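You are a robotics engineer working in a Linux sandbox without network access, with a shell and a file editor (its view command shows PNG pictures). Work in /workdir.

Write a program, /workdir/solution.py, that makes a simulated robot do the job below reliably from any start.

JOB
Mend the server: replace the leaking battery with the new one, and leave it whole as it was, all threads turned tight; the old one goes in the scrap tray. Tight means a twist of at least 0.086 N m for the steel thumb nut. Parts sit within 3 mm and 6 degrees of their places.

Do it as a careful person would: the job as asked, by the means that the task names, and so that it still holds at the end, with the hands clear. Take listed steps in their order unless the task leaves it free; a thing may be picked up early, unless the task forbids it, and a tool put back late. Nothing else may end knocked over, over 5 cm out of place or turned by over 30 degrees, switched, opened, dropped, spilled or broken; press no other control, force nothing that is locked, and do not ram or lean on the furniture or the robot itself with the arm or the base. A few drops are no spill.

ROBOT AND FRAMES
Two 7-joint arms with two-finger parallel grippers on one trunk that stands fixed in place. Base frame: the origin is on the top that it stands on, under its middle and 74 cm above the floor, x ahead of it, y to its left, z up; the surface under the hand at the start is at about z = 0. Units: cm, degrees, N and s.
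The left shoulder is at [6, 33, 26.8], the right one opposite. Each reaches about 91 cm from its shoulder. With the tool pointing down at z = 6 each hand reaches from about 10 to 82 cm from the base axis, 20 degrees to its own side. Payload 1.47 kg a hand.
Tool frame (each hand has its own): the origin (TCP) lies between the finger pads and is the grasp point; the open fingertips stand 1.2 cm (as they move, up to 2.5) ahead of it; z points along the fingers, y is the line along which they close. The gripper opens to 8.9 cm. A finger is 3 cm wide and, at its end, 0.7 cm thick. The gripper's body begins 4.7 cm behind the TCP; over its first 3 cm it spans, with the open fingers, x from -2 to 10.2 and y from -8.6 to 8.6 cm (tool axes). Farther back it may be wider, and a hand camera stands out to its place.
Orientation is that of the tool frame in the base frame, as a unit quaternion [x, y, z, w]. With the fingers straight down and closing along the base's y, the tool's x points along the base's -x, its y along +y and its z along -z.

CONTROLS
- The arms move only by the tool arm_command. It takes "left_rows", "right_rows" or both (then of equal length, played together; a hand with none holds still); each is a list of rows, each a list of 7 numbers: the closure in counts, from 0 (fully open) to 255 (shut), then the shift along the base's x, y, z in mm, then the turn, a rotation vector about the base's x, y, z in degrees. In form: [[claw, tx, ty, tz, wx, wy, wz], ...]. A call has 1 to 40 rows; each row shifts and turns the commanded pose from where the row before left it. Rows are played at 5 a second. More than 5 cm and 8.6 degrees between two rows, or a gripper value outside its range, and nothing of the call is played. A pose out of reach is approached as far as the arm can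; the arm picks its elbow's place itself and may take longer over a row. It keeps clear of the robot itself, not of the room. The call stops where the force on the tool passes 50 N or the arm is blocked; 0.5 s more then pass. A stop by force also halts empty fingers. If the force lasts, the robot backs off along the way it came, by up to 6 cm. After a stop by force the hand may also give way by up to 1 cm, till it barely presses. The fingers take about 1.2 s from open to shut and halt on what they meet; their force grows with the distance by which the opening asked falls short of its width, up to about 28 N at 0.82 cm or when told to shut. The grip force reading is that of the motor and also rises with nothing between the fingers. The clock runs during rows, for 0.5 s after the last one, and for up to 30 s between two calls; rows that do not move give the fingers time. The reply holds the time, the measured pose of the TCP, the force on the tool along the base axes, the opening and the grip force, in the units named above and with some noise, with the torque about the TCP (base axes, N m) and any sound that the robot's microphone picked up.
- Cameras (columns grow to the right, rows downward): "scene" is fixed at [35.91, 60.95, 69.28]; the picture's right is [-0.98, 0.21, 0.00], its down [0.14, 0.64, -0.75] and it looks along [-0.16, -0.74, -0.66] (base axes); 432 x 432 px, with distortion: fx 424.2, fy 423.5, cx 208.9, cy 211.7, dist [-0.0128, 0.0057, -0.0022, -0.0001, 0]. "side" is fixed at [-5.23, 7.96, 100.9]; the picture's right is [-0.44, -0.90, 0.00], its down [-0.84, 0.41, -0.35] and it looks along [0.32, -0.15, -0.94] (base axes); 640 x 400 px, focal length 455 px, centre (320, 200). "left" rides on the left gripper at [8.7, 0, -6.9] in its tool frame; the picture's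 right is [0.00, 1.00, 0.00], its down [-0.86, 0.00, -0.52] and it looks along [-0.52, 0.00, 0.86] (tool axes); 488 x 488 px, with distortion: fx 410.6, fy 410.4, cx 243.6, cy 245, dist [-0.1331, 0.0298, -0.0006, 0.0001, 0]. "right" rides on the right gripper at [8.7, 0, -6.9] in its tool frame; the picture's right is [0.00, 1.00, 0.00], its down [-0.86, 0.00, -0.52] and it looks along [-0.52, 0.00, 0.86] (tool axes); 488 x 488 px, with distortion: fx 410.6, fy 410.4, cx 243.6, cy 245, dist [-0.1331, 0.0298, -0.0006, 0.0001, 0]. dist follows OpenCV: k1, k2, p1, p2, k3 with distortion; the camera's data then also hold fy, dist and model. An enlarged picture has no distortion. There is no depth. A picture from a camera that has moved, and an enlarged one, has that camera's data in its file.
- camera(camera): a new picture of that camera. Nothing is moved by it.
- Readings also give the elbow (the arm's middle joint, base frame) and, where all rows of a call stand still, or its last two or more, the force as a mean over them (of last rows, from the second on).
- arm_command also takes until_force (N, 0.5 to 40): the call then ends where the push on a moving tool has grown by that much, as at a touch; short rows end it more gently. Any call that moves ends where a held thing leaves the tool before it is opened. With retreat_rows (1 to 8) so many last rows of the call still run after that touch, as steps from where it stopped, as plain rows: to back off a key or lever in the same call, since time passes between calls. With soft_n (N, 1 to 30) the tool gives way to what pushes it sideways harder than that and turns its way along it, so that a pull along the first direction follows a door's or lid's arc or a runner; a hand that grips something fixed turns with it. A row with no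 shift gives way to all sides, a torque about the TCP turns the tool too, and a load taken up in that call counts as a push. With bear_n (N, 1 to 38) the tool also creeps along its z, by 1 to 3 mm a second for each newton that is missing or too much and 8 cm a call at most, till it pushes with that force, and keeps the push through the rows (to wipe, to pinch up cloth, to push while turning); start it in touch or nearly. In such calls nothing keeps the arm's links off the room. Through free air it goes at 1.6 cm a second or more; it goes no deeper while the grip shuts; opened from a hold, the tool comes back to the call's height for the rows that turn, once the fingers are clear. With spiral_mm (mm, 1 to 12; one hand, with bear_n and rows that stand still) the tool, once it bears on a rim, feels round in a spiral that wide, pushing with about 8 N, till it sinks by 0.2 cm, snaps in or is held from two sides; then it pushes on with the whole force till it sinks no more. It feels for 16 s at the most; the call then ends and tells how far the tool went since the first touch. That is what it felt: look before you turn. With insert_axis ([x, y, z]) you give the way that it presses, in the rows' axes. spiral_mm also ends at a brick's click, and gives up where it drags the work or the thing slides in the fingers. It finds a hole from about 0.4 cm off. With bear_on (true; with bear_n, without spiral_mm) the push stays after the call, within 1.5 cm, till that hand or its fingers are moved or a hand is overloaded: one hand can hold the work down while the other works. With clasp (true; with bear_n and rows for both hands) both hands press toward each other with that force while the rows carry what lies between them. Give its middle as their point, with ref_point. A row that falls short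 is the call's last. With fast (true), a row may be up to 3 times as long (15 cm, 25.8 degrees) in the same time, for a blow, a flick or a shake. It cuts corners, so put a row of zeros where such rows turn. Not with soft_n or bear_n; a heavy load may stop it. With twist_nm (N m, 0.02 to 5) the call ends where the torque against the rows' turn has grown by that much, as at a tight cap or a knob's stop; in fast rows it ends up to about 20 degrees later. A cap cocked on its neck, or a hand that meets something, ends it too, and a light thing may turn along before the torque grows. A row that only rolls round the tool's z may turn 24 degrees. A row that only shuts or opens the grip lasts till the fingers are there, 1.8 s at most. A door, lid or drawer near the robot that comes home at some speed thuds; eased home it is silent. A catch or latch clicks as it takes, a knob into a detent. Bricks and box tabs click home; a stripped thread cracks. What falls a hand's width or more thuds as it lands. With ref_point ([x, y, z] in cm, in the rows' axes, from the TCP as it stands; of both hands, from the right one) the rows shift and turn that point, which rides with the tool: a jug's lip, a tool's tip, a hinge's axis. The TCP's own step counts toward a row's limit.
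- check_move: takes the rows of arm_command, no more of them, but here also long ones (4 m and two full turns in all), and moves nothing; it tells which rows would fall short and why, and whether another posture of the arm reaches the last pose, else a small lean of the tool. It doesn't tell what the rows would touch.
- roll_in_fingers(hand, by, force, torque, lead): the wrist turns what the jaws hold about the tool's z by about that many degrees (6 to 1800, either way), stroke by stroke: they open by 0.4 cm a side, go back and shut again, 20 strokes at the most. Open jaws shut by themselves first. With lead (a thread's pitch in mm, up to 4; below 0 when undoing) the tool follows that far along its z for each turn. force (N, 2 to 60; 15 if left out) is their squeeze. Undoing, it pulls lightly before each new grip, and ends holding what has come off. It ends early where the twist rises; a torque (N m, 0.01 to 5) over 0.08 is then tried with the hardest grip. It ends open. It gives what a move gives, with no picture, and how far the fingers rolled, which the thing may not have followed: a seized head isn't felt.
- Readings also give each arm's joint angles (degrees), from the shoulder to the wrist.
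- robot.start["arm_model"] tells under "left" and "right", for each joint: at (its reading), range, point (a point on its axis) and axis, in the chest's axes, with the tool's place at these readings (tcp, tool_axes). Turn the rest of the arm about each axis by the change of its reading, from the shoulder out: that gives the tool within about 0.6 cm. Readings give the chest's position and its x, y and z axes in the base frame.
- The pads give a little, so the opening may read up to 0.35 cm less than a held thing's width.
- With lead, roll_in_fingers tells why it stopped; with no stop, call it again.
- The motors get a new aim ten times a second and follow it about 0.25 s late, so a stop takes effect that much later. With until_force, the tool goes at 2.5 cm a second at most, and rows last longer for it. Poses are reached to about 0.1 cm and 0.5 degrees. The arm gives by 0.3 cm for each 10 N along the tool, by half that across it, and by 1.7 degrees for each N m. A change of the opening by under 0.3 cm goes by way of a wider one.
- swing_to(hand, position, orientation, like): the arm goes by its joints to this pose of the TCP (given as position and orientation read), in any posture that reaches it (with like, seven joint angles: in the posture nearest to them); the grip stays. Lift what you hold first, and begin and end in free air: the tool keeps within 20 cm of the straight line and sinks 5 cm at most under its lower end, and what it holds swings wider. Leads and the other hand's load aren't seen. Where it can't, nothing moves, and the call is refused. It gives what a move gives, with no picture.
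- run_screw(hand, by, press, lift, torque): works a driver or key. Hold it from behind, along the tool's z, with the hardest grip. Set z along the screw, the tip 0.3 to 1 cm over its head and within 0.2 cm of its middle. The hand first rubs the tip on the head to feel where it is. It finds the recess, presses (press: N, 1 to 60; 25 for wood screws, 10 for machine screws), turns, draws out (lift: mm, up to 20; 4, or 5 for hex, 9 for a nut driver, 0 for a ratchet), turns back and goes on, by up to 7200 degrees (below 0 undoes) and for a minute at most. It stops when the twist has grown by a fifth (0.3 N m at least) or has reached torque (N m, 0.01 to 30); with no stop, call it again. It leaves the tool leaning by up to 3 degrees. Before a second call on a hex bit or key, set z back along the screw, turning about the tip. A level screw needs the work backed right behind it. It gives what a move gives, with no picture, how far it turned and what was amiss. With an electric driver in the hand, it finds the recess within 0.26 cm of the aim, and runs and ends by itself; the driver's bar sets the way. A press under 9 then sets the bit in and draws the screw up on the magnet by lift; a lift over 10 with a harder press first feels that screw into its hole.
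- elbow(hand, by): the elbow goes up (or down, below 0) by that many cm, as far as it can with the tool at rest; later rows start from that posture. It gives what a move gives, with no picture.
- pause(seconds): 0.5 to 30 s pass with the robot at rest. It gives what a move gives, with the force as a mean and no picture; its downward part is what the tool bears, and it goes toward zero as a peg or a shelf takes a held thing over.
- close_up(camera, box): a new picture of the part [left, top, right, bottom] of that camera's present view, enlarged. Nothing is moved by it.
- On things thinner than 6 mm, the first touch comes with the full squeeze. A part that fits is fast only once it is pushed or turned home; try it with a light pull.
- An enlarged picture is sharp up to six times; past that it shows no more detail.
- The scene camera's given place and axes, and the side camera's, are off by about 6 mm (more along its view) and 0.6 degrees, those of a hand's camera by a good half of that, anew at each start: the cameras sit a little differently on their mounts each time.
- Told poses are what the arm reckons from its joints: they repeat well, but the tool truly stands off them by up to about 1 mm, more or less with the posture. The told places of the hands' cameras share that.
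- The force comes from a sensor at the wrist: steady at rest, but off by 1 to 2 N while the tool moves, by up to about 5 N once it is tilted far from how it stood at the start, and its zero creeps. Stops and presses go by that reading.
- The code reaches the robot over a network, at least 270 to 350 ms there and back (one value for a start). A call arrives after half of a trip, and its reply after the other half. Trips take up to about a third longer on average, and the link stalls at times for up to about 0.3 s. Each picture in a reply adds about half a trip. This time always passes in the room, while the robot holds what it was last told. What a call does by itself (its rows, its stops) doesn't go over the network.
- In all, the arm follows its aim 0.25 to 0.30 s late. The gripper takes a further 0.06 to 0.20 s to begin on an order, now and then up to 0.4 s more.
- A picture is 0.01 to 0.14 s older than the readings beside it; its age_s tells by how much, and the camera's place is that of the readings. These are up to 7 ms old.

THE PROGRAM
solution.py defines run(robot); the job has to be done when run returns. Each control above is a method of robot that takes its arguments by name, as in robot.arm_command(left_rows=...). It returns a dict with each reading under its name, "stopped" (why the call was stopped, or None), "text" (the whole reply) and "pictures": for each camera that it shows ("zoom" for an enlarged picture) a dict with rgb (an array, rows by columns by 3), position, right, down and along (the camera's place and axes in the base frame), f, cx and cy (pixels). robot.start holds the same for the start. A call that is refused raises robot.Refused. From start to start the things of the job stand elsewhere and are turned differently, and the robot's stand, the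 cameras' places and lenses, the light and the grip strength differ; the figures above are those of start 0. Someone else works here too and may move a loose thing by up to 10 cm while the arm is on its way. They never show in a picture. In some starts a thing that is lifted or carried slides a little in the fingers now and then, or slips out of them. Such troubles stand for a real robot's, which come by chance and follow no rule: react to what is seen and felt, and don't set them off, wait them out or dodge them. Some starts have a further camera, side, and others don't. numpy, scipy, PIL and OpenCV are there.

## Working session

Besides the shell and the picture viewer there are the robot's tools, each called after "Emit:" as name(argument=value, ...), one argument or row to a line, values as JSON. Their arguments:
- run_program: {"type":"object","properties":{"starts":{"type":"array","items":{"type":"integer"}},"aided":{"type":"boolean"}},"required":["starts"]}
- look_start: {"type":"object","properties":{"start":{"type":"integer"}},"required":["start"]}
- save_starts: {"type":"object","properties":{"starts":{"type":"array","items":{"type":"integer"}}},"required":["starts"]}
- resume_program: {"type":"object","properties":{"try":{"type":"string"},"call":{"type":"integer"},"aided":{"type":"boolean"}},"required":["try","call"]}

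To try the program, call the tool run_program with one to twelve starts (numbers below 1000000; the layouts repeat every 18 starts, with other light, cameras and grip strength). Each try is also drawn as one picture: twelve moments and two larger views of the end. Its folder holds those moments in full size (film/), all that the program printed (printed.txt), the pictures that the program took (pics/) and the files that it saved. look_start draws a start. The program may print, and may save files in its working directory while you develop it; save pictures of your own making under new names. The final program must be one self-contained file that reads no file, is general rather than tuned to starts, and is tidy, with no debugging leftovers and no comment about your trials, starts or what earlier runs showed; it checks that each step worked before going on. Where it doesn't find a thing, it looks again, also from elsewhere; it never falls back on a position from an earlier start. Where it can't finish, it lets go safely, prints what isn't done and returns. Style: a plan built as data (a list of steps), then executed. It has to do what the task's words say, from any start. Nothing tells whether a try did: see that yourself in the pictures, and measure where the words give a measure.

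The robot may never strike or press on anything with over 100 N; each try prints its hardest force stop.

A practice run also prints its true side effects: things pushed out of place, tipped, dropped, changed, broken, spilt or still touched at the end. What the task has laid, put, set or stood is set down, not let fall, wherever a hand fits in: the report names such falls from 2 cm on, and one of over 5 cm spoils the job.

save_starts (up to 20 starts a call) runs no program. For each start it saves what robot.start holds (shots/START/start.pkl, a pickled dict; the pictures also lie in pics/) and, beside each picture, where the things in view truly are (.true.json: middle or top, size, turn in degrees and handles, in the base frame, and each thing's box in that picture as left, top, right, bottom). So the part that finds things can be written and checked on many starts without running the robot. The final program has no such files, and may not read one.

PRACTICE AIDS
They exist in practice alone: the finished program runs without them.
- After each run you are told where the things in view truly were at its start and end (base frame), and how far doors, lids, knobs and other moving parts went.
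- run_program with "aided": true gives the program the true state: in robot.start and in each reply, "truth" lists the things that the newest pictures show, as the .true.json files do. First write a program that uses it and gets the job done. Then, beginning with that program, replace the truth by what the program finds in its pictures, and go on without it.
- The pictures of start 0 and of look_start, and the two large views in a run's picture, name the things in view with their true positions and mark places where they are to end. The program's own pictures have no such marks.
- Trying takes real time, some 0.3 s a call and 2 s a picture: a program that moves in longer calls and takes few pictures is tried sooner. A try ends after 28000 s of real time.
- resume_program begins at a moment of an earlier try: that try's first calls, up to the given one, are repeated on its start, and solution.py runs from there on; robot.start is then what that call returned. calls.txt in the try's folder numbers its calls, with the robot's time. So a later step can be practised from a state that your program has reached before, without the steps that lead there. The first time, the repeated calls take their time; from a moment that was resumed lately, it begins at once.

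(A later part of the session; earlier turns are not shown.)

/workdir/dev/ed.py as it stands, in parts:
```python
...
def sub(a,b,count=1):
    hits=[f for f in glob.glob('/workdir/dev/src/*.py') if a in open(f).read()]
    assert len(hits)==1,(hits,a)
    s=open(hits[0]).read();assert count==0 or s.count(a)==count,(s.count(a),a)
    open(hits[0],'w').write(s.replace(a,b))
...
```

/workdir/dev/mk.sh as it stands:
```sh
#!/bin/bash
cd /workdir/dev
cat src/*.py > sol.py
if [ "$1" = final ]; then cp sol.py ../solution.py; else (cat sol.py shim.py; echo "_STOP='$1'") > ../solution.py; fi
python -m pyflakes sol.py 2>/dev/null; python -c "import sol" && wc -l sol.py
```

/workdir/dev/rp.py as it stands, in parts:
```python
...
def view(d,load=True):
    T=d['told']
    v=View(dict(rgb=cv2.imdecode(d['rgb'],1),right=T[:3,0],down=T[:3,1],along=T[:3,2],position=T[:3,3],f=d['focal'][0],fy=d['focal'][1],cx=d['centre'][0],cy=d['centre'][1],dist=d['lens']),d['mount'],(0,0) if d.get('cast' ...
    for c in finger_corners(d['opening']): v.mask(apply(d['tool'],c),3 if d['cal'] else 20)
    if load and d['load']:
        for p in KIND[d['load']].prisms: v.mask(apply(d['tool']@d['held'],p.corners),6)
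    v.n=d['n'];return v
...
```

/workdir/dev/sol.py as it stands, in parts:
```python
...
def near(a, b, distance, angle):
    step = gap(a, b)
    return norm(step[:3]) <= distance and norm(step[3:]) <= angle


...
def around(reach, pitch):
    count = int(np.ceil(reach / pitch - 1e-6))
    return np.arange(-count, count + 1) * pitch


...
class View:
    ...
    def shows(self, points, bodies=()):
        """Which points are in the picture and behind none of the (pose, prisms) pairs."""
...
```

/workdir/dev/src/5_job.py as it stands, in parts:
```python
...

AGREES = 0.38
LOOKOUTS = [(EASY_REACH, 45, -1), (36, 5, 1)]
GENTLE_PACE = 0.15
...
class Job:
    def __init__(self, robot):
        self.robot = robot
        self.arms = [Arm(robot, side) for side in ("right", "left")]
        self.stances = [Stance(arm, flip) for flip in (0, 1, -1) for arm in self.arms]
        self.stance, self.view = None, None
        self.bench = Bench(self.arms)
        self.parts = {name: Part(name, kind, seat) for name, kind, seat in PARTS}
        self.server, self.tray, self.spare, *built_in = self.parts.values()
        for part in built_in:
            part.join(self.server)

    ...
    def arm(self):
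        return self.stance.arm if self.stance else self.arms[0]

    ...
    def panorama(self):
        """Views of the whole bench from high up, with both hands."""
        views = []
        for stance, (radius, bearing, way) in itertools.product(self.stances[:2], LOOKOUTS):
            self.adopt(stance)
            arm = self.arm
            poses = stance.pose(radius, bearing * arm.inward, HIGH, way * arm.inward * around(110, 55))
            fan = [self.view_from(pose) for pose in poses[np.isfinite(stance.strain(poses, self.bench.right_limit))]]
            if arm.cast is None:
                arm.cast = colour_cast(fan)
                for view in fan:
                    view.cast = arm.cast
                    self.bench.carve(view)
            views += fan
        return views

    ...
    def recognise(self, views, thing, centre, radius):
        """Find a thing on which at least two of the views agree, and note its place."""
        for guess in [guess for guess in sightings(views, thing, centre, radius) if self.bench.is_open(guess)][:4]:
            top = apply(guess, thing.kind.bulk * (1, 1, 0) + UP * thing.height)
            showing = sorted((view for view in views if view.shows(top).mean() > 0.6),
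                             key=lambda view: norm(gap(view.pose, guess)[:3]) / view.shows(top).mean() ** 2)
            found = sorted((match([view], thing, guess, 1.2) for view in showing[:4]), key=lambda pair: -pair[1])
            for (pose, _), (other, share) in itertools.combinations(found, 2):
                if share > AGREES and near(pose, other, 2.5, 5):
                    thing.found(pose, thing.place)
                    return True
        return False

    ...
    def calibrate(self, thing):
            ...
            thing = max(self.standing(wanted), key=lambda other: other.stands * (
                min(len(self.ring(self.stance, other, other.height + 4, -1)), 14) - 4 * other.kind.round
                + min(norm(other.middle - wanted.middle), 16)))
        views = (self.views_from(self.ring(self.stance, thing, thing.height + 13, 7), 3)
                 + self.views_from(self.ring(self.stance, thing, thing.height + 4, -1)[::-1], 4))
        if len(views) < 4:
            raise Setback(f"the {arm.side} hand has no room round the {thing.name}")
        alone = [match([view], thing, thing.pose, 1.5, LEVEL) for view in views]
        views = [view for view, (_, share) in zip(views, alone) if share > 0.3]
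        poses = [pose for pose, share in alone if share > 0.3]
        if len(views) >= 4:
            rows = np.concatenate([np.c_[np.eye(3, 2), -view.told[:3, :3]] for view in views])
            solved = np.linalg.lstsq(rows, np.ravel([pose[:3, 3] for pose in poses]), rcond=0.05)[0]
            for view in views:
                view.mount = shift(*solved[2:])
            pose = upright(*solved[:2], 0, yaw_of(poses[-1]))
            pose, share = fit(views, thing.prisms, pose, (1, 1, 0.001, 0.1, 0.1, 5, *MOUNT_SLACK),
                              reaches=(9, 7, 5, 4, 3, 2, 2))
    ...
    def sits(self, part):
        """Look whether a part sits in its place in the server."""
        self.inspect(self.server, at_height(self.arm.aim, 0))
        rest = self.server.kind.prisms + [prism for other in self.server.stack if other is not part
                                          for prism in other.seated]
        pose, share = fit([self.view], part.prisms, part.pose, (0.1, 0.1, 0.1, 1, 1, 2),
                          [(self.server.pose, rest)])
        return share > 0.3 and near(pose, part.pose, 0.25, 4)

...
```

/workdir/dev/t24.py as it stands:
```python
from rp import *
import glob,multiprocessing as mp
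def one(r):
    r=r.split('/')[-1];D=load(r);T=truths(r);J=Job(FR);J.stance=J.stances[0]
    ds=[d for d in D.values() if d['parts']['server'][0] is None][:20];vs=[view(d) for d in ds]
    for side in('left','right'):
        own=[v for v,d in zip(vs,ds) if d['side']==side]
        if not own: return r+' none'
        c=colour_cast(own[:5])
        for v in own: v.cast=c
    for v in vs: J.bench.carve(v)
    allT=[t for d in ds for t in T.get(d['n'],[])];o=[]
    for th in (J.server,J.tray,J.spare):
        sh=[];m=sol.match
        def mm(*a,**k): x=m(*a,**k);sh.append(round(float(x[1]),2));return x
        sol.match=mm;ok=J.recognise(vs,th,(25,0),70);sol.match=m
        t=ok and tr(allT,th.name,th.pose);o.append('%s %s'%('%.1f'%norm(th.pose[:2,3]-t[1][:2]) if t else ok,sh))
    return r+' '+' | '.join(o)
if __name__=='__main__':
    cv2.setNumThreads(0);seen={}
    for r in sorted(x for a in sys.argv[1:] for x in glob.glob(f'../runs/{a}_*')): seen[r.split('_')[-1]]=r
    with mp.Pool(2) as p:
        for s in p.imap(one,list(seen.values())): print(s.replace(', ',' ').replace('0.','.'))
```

```bash
cd /workdir/dev; cat src/0_head.py src/3_see.py src/3b_locate.py
```

```text
"""Replace the leaking battery of the server and build the server up again.

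The server is a stack of parts on two rods, held down by two thumb nuts. Things are found by
their colours and then measured by laying their outlines on the hand cameras' pictures. PLAN, at
the end of this file, lists the steps; each one checks its result and is tried again if it fails.
Lengths are in cm and angles in degrees; a pose is a 4 x 4 matrix.
"""
import itertools
from collections import namedtuple
from functools import cache, cached_property

import cv2
import numpy as np
from numpy.linalg import inv, norm
from scipy import ndimage
from scipy.spatial.transform import Rotation

UP = np.array([0.0, 0.0, 1.0])


class Setback(Exception):
    """A step did not work out and has to be tried again."""


# ---------------------------------------------------------------------------- seeing

FAINT_EDGE = 0.05
RIBS = 1.5
ON_BENCH = (1, 1, 0.03, 0.1, 0.1, 5)
LEVEL = (1, 1, 1, 0.1, 0.1, 5)
ANY_WAY = (1, 1, 1, 10, 10, 10)
MOUNT_SLACK = (0.4, 0.4, 0.4, 0.4, 0.4, 0.4)

BENCH_TINTS = np.array([(0.12, 0.03), (0.085, 0.25)])

# Colours by greenness, warmth and lightness, all three on a log scale.
COLOURS = {
    "mat": lambda g, w, light: (abs(g - 0.16) < 0.085) & (abs(w - 0.03) < 0.09) & (light > 3.7),
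    "wood": lambda g, w, light: (abs(g - 0.11) < 0.065) & (abs(w - 0.31) < 0.15) & (light > 4.2),
    "pale": lambda g, w, light: (abs(g - 0.02) < 0.055) & (abs(w - 0.03) < 0.11) & (light > 4.75),
    "grey": lambda g, w, light: (abs(g - 0.02) < 0.055) & (abs(w - 0.03) < 0.11) & (light > 4.1),
    "dark": lambda g, w, light: light < 4.45,
    "dim": lambda g, w, light: cv2.morphologyEx(light, cv2.MORPH_BLACKHAT, np.ones((21, 21))) > 0.1,
    "purple": lambda g, w, light: (g < -0.07) & (w < 0.08),
    "green": lambda g, w, light: (g > 0.21) & (w < 0.05) & (w > -g),
    "orange": lambda g, w, light: (w > 0.18) & (g < 0.55 * w * w) & (g > -0.28 * w),
    "brown": lambda g, w, light: (w > 0.14) & (g > 0),
    "olive": lambda g, w, light: (w > 0.25) & (g > 0.42 * w) & (light < 4.9),
    "red": lambda g, w, light: (w > 0.22) & (g < -0.22 * w),
    "blue": lambda g, w, light: (w < -0.11) & (abs(g) < -0.55 * w),
}


class View:
    """One picture with its camera; mount corrects the camera's told pose, and cast its colours."""

    def __init__(self, picture, mount=np.eye(4), cast=None):
        self.rgb = np.asarray(picture["rgb"], np.float32)
        axes = np.array([picture["right"], picture["down"], picture["along"]], float).T
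        self.told = frame(Rotation.from_matrix(axes).as_matrix(), picture["position"])
        self.mount, self.cast = mount, cast
        self.focal = np.array([picture["f"], picture.get("fy", picture["f"])], float)
        self.centre = np.array([picture["cx"], picture["cy"]], float)
        self.lens = np.array(picture.get("dist", np.zeros(5)), float)
        self.clear = np.pad(np.ones(np.subtract(self.rgb.shape[:2], 6), np.float32), 3)

    @property
    def pose(self):
        return self.told @ self.mount

    @cached_property
    def tone(self):
        return np.log(cv2.GaussianBlur(self.rgb, (0, 0), 0.7) + 60)

    @cached_property
    def grain(self):
        """At each pixel, the normal of the edge there with its angle doubled; zero off edges."""
        dx, dy = (cv2.Sobel(self.tone, -1, *order) / 8 for order in ((1, 0), (0, 1)))
        doubled = np.dstack([(dx * dx - dy * dy).sum(2), 2 * (dx * dy).sum(2)])
        strength = (dx * dx + dy * dy).sum(2, keepdims=True)
        return cv2.GaussianBlur(doubled / (strength + FAINT_EDGE ** 2), (0, 0), 1.2)

    @property
    def tints(self):
        """Greenness, warmth and lightness."""
        red, green, blue = cv2.split(np.log(cv2.GaussianBlur(self.rgb, (0, 0), 1.2) + 10))
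        return green - (red + blue) / 2, (red - blue) / 2, (red + green + blue) / 3

    def colour(self, name):
        if name.startswith("not "):
            return 1 - self.colour(name[4:])
        green, warm, light = self.tints
        return COLOURS[name](green - self.cast[0], warm - self.cast[1], light).astype(np.float32)

    def project(self, points, pose=None):
        pose = self.pose if pose is None else pose
        local = (points - pose[:3, 3]) @ pose[:3, :3]
        depth = np.maximum(local[..., 2], 1e-3)
        x, y = (local[..., 0] / depth).clip(-9, 9), (local[..., 1] / depth).clip(-9, 9)
        k1, k2, p1, p2, k3 = self.lens
        r2 = np.minimum(x * x + y * y, 1.2)
        radial = 1 + r2 * (k1 + r2 * (k2 + r2 * k3))
        bent = np.stack([x * radial + 2 * p1 * x * y + p2 * (r2 + 2 * x * x),
                         y * radial + 2 * p2 * x * y + p1 * (r2 + 2 * y * y)], -1)
        return self.centre + self.focal * bent

    def mask(self, corners, margin):
        """Rule out the pixels covered by a convex body right in front of the camera."""
        hull = cv2.convexHull(self.project(corners).round().astype(np.int32))
        cv2.fillConvexPoly(self.clear, hull, 0)
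        cv2.polylines(self.clear, [hull], True, 0, 2 * margin)

    def shows(self, points, bodies=()):
        """Which points are in the picture and behind none of the (pose, prisms) pairs."""
        shown = sample(self.clear, self.project(points)) > 0.99
        for pose, prisms in bodies:
            local, eye = apply(inv(pose), points), (inv(pose) @ self.pose)[:3, 3]
            for prism in prisms:
                shown[shown] = ~prism.hides(local[shown], eye)
        return shown

    def outline(self, pose, prisms, others=()):
        """Points on a shape's outlines (in its frame), their weights, pixels and normals."""
        edges = np.concatenate([prism.edges for prism in prisms])
        sight = (inv(pose) @ self.pose)[:3, 3] - edges[:, :3]
        sight /= norm(sight, axis=1)[:, None]
        turning = ((sight * edges[:, 6:9]).sum(1) > 0) != ((sight * edges[:, 9:12]).sum(1) > 0)
        edges = edges[turning & (np.abs((sight * edges[:, 3:6]).sum(1)) < 0.96)]
        edges = edges[self.shows(apply(pose, edges[:, :3]), [(pose, prisms), *others])]
        pixels = self.project(apply(pose, edges[:, :3]))
        along = self.project(apply(pose, edges[:, :3] + 0.01 * edges[:, 3:6])) - pixels
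        along /= norm(along, axis=1)[:, None] + 1e-12
        return edges[:, :3], edges[:, 12], pixels, along[:, ::-1] * (1, -1)

    def nearest_edges(self, pixels, normals, reach):
        """For each pixel, the likeliest edge along its normal, and how clear that edge is."""
        offsets = around(reach + 1.5, 0.5)
        line = pixels[:, None] + offsets[:, None] * normals[:, None]
        line = line.clip(2, np.array(self.rgb.shape[1::-1]) - 3.0)
        sideways = (normals[:, ::-1] * (1, -1))[:, None]
        profile = sum(sample(self.tone, line + step * sideways) for step in (-1.3, 0, 1.3)) / 3
        slope = norm(profile[:, 2:] - profile[:, :-2], axis=2)
        before, here, after, offsets = slope[:, :-2], slope[:, 1:-1], slope[:, 2:], offsets[2:-2]
        clarity = ((here >= before) & (here > after)) * here ** 2 / (here ** 2 + FAINT_EDGE ** 2)
        best = (clarity * here ** 0.3 * np.exp(-1.5 * (offsets / reach) ** 2)).argmax(1)
        at = np.arange(len(best)), best
        bend = np.minimum(before[at] - 2 * here[at] + after[at], -1e-9)
        offset = offsets[best] + (0.25 * (before[at] - after[at]) / bend).clip(-0.25, 0.25)
        return pixels + offset[:, None] * normals, clarity[at]


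def colour_cast(views):
    """How far a camera shows the tints of the mat and the wood off their usual values."""
    casts = around(0.08, 0.005), around(0.16, 0.005)
    tints = np.concatenate([np.dstack(view.tints)[view.clear > 0][::7] for view in views])
    votes = 1
    for usual in BENCH_TINTS:
        counts, _ = np.histogramdd(tints[tints[:, 2] > 4, :2] - usual, casts)
        votes = votes * ndimage.gaussian_filter(counts, 3)
    return grid(*(edges[:-1] + 0.0025 for edges in casts))[votes.argmax()]


def sightings(views, thing, centre, radius):
    """Upright poses near the centre at which the views show the thing's colours, best first."""
    kind, seat = thing.face
    pitch = min(0.5, kind.size[0] / 12)
    steps = around(radius + kind.size[0], pitch)
    plane = grid(steps + centre[0], steps + centre[1], [seat[2, 3]]).reshape(len(steps), -1, 3)
    charts = []
    for colour, points in kind.patches:
        hits, looks = 0, 1e-3
        for view in views:
            layers = np.dstack([view.colour(colour) * view.clear, view.clear])
            seen = sample(layers, view.project(plane + UP * points[0, 2]))
            hits, looks = hits + seen[..., 0], looks + seen[..., 1]
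        charts.append(hits / looks)
    best, best_yaw = np.zeros(plane.shape[:2]), np.zeros(plane.shape[:2])
    for yaw in [0] if kind.round else range(0, 360, 6):
        score = 1
        for chart, (_, points) in zip(charts, kind.patches):
            cells = np.round(apply(spin(yaw), points)[:, :2] / pitch).astype(int)
            half = np.abs(cells).max()
            kernel = np.zeros((2 * half + 1, 2 * half + 1), np.float32)
            np.add.at(kernel, tuple((cells + half).T), 1 / len(cells))
            score = score * cv2.filter2D(chart, -1, kernel, borderType=cv2.BORDER_CONSTANT)
        best_yaw[score > best] = yaw
        best = np.maximum(best, score)
    peaks = np.argwhere((best == ndimage.maximum_filter(best, 13)) & (best > 0.06))
    peaks = sorted(map(tuple, peaks), key=lambda cell: -best[cell])
    return [upright(*plane[cell][:2], 0, best_yaw[cell]) for cell in peaks]


def best_trial(views, prisms, pose, trials, others=()):
    """Of some trial poses close to the given one, that which has most edges under its outlines."""
    trials, score = np.array(trials), 0
    for view in views:
        points, weights, _, normals = view.outline(pose, prisms, others)
        x, y = normals.T
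        grain = sample(view.grain, view.project(apply(trials, points)))
        score = score + (grain * np.c_[x * x - y * y, 2 * x * y]).sum(2) @ weights
    return trials[score.argmax()]


def fit(views, prisms, pose, slack, others=(), pivot=np.eye(4), reaches=(5, 4, 3, 2, 2)):
    """Lay a shape's outlines on the edges in the views; gives its pose and the share that agrees.

    slack is how far each of the six freedoms about the pivot may stray. With six more numbers,
    the mount of the views' camera is solved for as well.
    """
    home, unpivot, slack = pose @ pivot, inv(pivot), np.array(slack, float)
    state = np.r_[np.zeros(6), untwist(views[0].mount)][:len(slack)]

    def placed(trial):
        for view in views if len(trial) > 6 else ():
            view.mount = twist(trial[6:])
        return home @ twist(trial[:6]) @ unpivot

    def misses(trial_pose):
        return np.concatenate([((view.project(apply(trial_pose, points)) - found) * normals).sum(1)
                               for view, points, found, normals in matches])

    for reach in reaches:
        matches, weights, clarity = [], [], []
        for view in views:
            points, weight, pixels, normals = view.outline(pose, prisms, others)
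            found, clear = view.nearest_edges(pixels, normals, reach)
            matches.append((view, points, found, normals))
            weights, clarity = np.r_[weights, weight], np.r_[clarity, clear]
        if len(weights) < 20:
            return pose, 0.0
        miss = misses(pose)
        rates = np.array([misses(placed(state + nudge)) - miss
                          for nudge in np.eye(len(state)) * 1e-3]).T / 1e-3
        change = np.zeros(len(state))
        for tolerance in (0.6 * reach, 0.4 * reach, 0.3 * reach, 0.3 * reach):
            trust = weights * clarity / (1 + ((miss + rates @ change) / tolerance) ** 2) ** 2
            change = -np.linalg.solve(rates.T * trust @ rates + np.diag(slack ** -2.0),
                                      rates.T @ (trust * miss) + state / slack ** 2)
        state = state + change
        pose = placed(state)
    agreement = np.sqrt(clarity) * np.exp(-((miss + rates @ change) / 1.3) ** 2)
    bearing = weights * rates[:, :2].T ** 2
    return pose, (bearing @ agreement / bearing.sum(1)).min()


def match(views, thing, pose, reach, slack=ON_BENCH):
    """The exact pose of a thing that stands about there, and the share of it that agrees."""
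    pitch = 3.5 * min(norm(view.pose[:3, 3] - pose[:3, 3]) / view.focal[0] for view in views)
    turns = [0] if thing.kind.round else around(6, np.degrees(2 * pitch / thing.kind.size[0]))
    nudges = grid(around(reach, pitch), around(reach, pitch), [0], turns)
    pose = thing.kind.grounded(pose)
    level = frame(pose[:3, :3].T) @ spin(yaw_of(pose))
    pose = best_trial(views, thing.prisms, pose, pose @ level @ upright(*nudges.T) @ inv(level))
    return fit(views, thing.prisms, pose, slack, pivot=level)


def colour_share(views, thing, pose, patch, unseen):
    """How much of a patch on a thing at this pose has its colour; unseen if it is out of sight."""
    colour, points = patch
    points, bodies = apply(pose @ thing.face[1], points), [(pose, thing.prisms)]
    seen = np.concatenate([sample(view.colour(colour), view.project(points[view.shows(points, bodies)]))
                           for view in views])
    return seen.mean() if len(seen) > len(points) / 6 else unseen


def likeness(views, thing, pose):
    return colour_share(views, thing, pose, thing.face[0].patches[0], 0.0) if pose[2, 2] > 0.95 else 1.0


class Imprint:
    """How a thing looks in the fingers: the grain at points strewn about its visible edges."""

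    def __init__(self, view, pose, prisms):
        random = np.random.default_rng(0)
        points = np.concatenate([prism.edges[:, :3] for prism in prisms])
        points = points[view.shows(apply(pose, points), [(pose, prisms)])]
        points = np.resize(random.permutation(points), (1200, 3)) + random.normal(0, 0.07, (1200, 3))
        self.points = points[view.shows(apply(pose, points))]
        self.grain = sample(view.grain, view.project(apply(pose, self.points)))

    def mismatch(self, view, poses):
        grain = sample(view.grain, view.project(apply(poses, self.points)))
        return ((grain - self.grain) ** 2).sum((1, 2)) / ((grain ** 2 + self.grain ** 2).sum((1, 2)) + 1)


def settle_facing(views, thing):
    """Tell front from back in close views of a thing, unless that is known already."""
    if not thing.examined and thing.pose[2, 2] > 0.7:
        thing.place = max(thing.place, thing.place @ spin(180), key=lambda pose: sum(
            colour_share(views, thing, pose, mark, 0.35) for mark in FRONT_MARKS.get(thing.face[0], ())))
        thing.examined = True


class Search:
    """The search for a fallen thing that may lie any way up, among other (pose, prisms) pairs.

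    Many poses climb toward more evidence by random steps; the best few are then fitted.
    """

    def __init__(self, views, kind, others):
        self.views, self.kind, self.others = views, kind, others
        self.random = np.random.default_rng(int(views[-1].rgb.sum()))
        self.edges = self.random.permutation(np.concatenate([prism.edges for prism in kind.prisms]))[:200]
        self.charts = {}

    def chart(self, view, colour, blur):
        """A view's grain, or where it has more of a colour than there is round about; both blurred."""
        if (view, colour, blur) not in self.charts:
            if colour:
                chart, window = view.colour(colour), int(view.focal[0] * self.kind.size[0] / 10)
                chart = (chart - cv2.blur(chart, (window, window)).clip(0.4)) * view.clear
            else:
                chart = view.grain * view.clear[..., None] * np.hypot(1, blur / 2)
            self.charts[view, colour, blur] = cv2.GaussianBlur(chart.astype(np.float32), (0, 0), blur)
        return self.charts[view, colour, blur]

    def support(self, view, poses, points, along, blur):
        """For each pose, how well a view's grain runs in these directions at these points."""
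        pixels = view.project(apply(poses, points))
        x, y = np.moveaxis(view.project(apply(poses, points + 0.1 * along)) - pixels, -1, 0)
        grain = sample(self.chart(view, None, blur), pixels)
        return (grain[..., 0] * (y * y - x * x) - grain[..., 1] * 2 * x * y) / (x * x + y * y + 1e-9)

    def evidence(self, view, poses, blur):
        """How well a view bears out each pose, by outlines and colours, and by the ribs of a nut.

        A nut's steel mirrors the bench, so that it has its own colour only where it faces up.
        """
        points, along, *normals, weights = np.split(self.edges, (3, 6, 9, 12), axis=1)
        eyes = apply(inv(poses), [view.pose[:3, 3]])[:, 0]
        turning = np.not_equal(*(eyes @ normal.T > (points * normal).sum(1) for normal in normals))
        support = turning * self.support(view, poses, points, along, blur)
        score = np.ravel(support @ weights / (turning @ weights + 0.1 * weights.sum()))
        sizes = [np.sqrt(norm(skin[:, 3:], axis=1).sum()) for _, skin in self.kind.skins]
        for (colour, skin), size in zip(self.kind.skins, sizes):
            areas = (eyes @ skin[:, 3:].T).clip(0) / norm(eyes, axis=1)[:, None]
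            seen = sample(self.chart(view, colour, blur), view.project(apply(poses, skin[:, :3])))
            if self.kind.round:
                seen *= poses[:, 2, :3] @ skin[:, 3:].T > 0.7 * norm(skin[:, 3:], axis=1)
                seen += RIBS * (skin[:, 5] == 0) * self.support(view, poses, skin[:, :3], UP, blur)
            score += 3 * (areas * seen).sum(1) / size / sum(sizes)
        return score

    def scores(self, poses, blur):
        """The evidence for each pose in the views that show its place, if there is room for it."""
        middles = (poses @ self.kind.middle)[:, :3, 3]
        total, looks = np.zeros(len(poses)), 1.0
        for view in self.views:
            shown = view.shows(middles + UP * self.kind.size[2] / 2, self.others)
            for batch in np.array_split(np.flatnonzero(shown), shown.sum() // 500 + 1):
                total[batch] += self.evidence(view, poses[batch], blur)
            looks = looks + shown
        return total / looks * (inside(self.others, middles) < 0.15 * self.kind.size.min() - 0.5 * self.kind.round)

    def resting(self, poses):
        """One for poses at which the thing just touches something, less where it floats or sinks in."""
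        points = apply(poses, np.concatenate([prism.edges[:, :3] for prism in self.kind.prisms]))
        depth = np.maximum(-points[..., 2], inside(self.others, points).clip(None, 0.2)).max(1)
        return 1 / (1 + (depth / 0.3).clip(-2, 2) ** 2)

    def seeds(self, places, count=8000):
        """Poses to start from, over those of the places where the thing's colour shows."""
        kind, random = self.kind, self.random
        points = np.concatenate([np.c_[places, np.full(len(places), z)] for z in span(0.8, 11.8, 1)])
        if kind.round:
            depth = inside(self.others, points)
            points = points[(depth < 0) & ((points[:, 2] < 1) | (inside(self.others, points - 1.3 * UP) > 0))]
            points = np.repeat(points, 8, axis=0) + random.uniform(-0.5, 0.5, (8 * len(points), 3))
        shown = np.array([view.shows(points, self.others) for view in self.views])
        hits = [sample(self.chart(view, kind.skins[0][0], 4) + 0.4, view.project(points)) for view in self.views]
        if kind.round:
            hits = [hit.clip(0) + 2 * sample(cv2.blur(norm(view.grain, axis=2), (21, 21)), view.project(points))
                    for hit, view in zip(hits, self.views)]
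        odds = ((shown * hits).sum(0).clip(0) / (shown.sum(0) + 1)) ** 4 + 1e-9
        poses = upright(*random.choice(points, count, p=odds / odds.sum()).T, random.uniform(0, 360, count))
        poses[::2, :3, :3] = Rotation.random(count // 2, random_state=random).as_matrix()
        poses[:, :3, :3] = poses[:, :3, :3] @ random.choice(kind.rests, count)[:, :3, :3]
        return poses @ inv(kind.middle)

    def best(self, poses, count, blur):
        """The best of the poses that are unlike each other."""
        kept, scale = np.zeros((0, 4, 4)), (0, 0, 1, 1) if self.kind.round else (3, 3, 3, 1)
        for pose in poses[np.argsort(-self.scores(poses, blur))]:
            if len(kept) < count and (np.abs((kept - pose) * scale).max((1, 2)) > 1).all():
                kept = np.r_[kept, [pose]]
        return kept

    def climb(self, poses, stride, blur):
        """Move each pose by the best of some random steps."""
        kind, shape = self.kind, (1500 // len(poses), len(poses), 6)
        steps = self.random.normal(0, stride, shape) * (self.random.random(shape) < 0.5)
        steps[0] = 0
        turns = steps[..., 3:] * 2.5 / np.sqrt(kind.size @ kind.size - kind.size ** 2)
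        moves = upright(*np.moveaxis(steps, -1, 0)[:3], 0)
        moves[..., :3, :3] = Rotation.from_rotvec(turns.reshape(-1, 3)).as_matrix().reshape(*shape[:2], 3, 3)
        trials = poses @ kind.middle @ moves @ inv(kind.middle)
        scores = self.scores(trials.reshape(-1, 4, 4), blur).reshape(shape[:2])
        return trials[scores.argmax(0), range(len(poses))]

    def run(self, places, guesses=()):
        """The thing's pose, and the share of its outlines that agrees."""
        kind = self.kind
        flips = np.array([kind.middle @ np.diag([x, y, x * y, 1]) @ inv(kind.middle)
                          for x in (1, -1) for y in (1, -1)])
        poses, stride = self.seeds(places), 0.4 * np.sqrt(kind.size[0])
        for count, blur, variants in ((60, 4, 1), (24, 2.5, 1), (4, 1.5, 4)):
            poses = np.concatenate(self.best(np.array([*poses, *guesses]), count, blur)[:, None] @ flips[:variants])
            for _ in range(4):
                poses, stride = self.climb(poses, stride, blur), 0.82 * stride
        found = [fit(self.views, kind.prisms, pose, ANY_WAY, self.others, kind.middle)
                 for pose in [*self.best(poses, 6, 1), *guesses]]
        poses, shares = map(np.array, zip(*found))
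        self.found = found
        return found[(self.scores(poses, 1) * np.sqrt(shares) * self.resting(poses)).argmax()]
```

```bash
cd /workdir/dev; cat ed.py; cp -r src old/src_027pre; python - <<'E'
from ed import *
sub("""            showing = sorted((view for view in views if view.shows(top).mean() > 0.6),""","""            showing = sorted((view for view in views if view.shows(top).mean() > 0.45),""")
sub("""            for (pose, _), (other, share) in itertools.combinations(found, 2):
                if share > AGREES and near(pose, other, 2.5, 5):""","""            for (pose, share), (other, other_share) in itertools.combinations(found, 2):
                if share > AGREES and other_share > ROUGHLY_AGREES and near(pose, other, 2.5, 5):""")
sub("AGREES = 0.38\n","AGREES, ROUGHLY_AGREES = 0.38, 0.3\n")
sub("""zip(views, alone) if share > 0.3]
        poses = [pose for pose, share in alone if share > 0.3]""","""zip(views, alone) if share > ROUGHLY_AGREES]
        poses = [pose for pose, share in alone if share > ROUGHLY_AGREES]""")
sub("return share > 0.3 and near(pose, part.pose, 0.25, 4)","return share > ROUGHLY_AGREES and near(pose, part.pose, 0.25, 4)")
sub('''        """Views of the whole bench from high up, with both hands."""
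        views = []
''','''        """Views of the whole bench from high up, with both hands, each time in other directions."""
        views, turns = [], around(110, 55) + next(self.glances)
''')
sub("way * arm.inward * around(110, 55))","way * arm.inward * turns)")
sub("""        self.stance, self.view = None, None
""","""        self.stance, self.view = None, None
        self.glances = itertools.cycle((0, 18, -18))
""")
E
./mk.sh ""; export OMP_NUM_THREADS=1 OPENBLAS_NUM_THREADS=1; time python t24.py 020 021 023 026
```

```text
import glob
def sub(a,b,count=1):
    hits=[f for f in glob.glob('/workdir/dev/src/*.py') if a in open(f).read()]
    assert len(hits)==1,(hits,a)
    s=open(hits[0]).read();assert count==0 or s.count(a)==count,(s.count(a),a)
    open(hits[0],'w').write(s.replace(a,b))
def between(a,b,new):
    hits=[f for f in glob.glob('/workdir/dev/src/*.py') if a in open(f).read()]
    assert len(hits)==1,(hits,a)
    s=open(hits[0]).read();assert s.count(a)==1,a;i=s.index(a);j=s.index(b,i+1) if b else len(s)
    open(hits[0],'w').write(s[:i]+new+s[j:])
1964 sol.py
023_start10 .3 [.79 .74 .69 .75] | .3 [.56 .73 .7 .63] | .4 [.69 .61 .86 .63]
023_start18 .4 [.73 .81 .77 .79] | .4 [.73 .75 .65 .74] | .4 [.64 .66 .83 .7]
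026_start19 .5 [.74 .74 .74 .69] | .5 [.75 .71 .6 .68] | .5 [.5 .62 .53 .64]
026_start20 .6 [.7 .79 .71 .52] | .2 [.65 .72 .74 .56] | .4 [.91 .71 .8 .73]
023_start21 .6 [.78 .8 .77 .73] | .2 [.43 .63 .53 .61] | .6 [.8 .68 .7 .89]
026_start22 .4 [.72 .75 .78 .77] | True [.78 .61 .75 .81] | .0 [.69 .65 .58 .56]
026_start23 .3 [.74 .74 .77 .74] | .2 [.76 .74 .76 .79] | .3 [.73 .74 .65 .62]
026_start30 .7 [.72 .73 .8 .69] | .9 [.59 .58 .51 .7] | .4 [.77 .63 .63 .44]
026_start33 .7 [.6 .62 .57 .57] | True [.58 .66 .66] | 1.2 [.52 .5 .56 .6]
023_start35 .2 [.84 .81 .82 .8] | .1 [.65 .63 .76 .75] | .2 [.87 .87 .87 .86]
026_start47 .3 [.73 .73 .78 .76] | .4 [.64 .7 .77 .76] | .7 [.7 .57 .72]
026_start7 .2 [.58 .54 .65 .7] | .3 [.68 .52 .7 .57] | .2 [.73 .62 .62 .73]
021_start36 .1 [.67 .72 .7 .79] | .3 [.75 .63 .68 .7] | .4 [.81 .8 .76 .86]
021_start37 .5 [.71 .74 .77 .72] | .5 [.75 .74 .63 .59] | .6 [.63 .68 .73 .84]
021_start38 .7 [.15 .61 .6 .72 .72] | .5 [.62 .54 .61 .64] | .8 [.9 .8 .72 .87]
021_start39 .5 [.75 .76 .73 .77] | .1 [.56 .44 .45 .64] | .4 [.66 .53 .65 .8]
021_start40 .6 [.8 .78 .85 .8] | True [.82 .78 .61 .85] | .8 [.72 .72 .78 .84]
021_start42 .4 [.82 .8 .8 .79] | .4 [.76 .79 .64 .69] | .5 [.69 .78 .7 .71]
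021_start43 .5 [.63 .63 .67 .58] | 1.3 [.72 .77 .68 .85] | .4 [.87 .74 .74 .87]
021_start44 .6 [.72 .72 .83 .74] | .6 [.69 .78 .76 .78] | .5 [.7 .74 .86 .79]
021_start45 .2 [.79 .81 .8 .82] | .2 [.59 .68 .56 .69] | .3 [.73 .78 .74 .77]
021_start46 .3 [.63 .64 .71 .55] | True [.56 .38 .61] | .3 [.87 .68 .58 .8]
021_start49 .2 [.79 .78 .76 .79] | .7 [.52 .54 .59 .57] | .6 [.82 .67 .85 .63]
021_start52 .3 [.45 .73 .51 .63] | .3 [.78 .68 .61 .64] | .3 [.87 .89 .43 .83]
026_start24 .3 [.73 .72 .75 .75] | .2 [.76 .8 .71 .66] | .4 [.54 .74 .54 .57]
026_start26 .2 [.56 .61 .65 .63] | .3 [.63 .77 .64 .51] | .2 [.81 .77 .9 .9]
026_start27 .1 [.78 .75 .78 .76] | .1 [.65 .63 .54 .73] | .1 [.72 .69 .77 .74]
026_start31 .3 [.74 .62 .7 .47] | .2 [.65 .74 .6 .74] | .2 [.45 .69 .44 .84]
real	0m59.675s
user	1m47.121s
sys	0m7.473s
```

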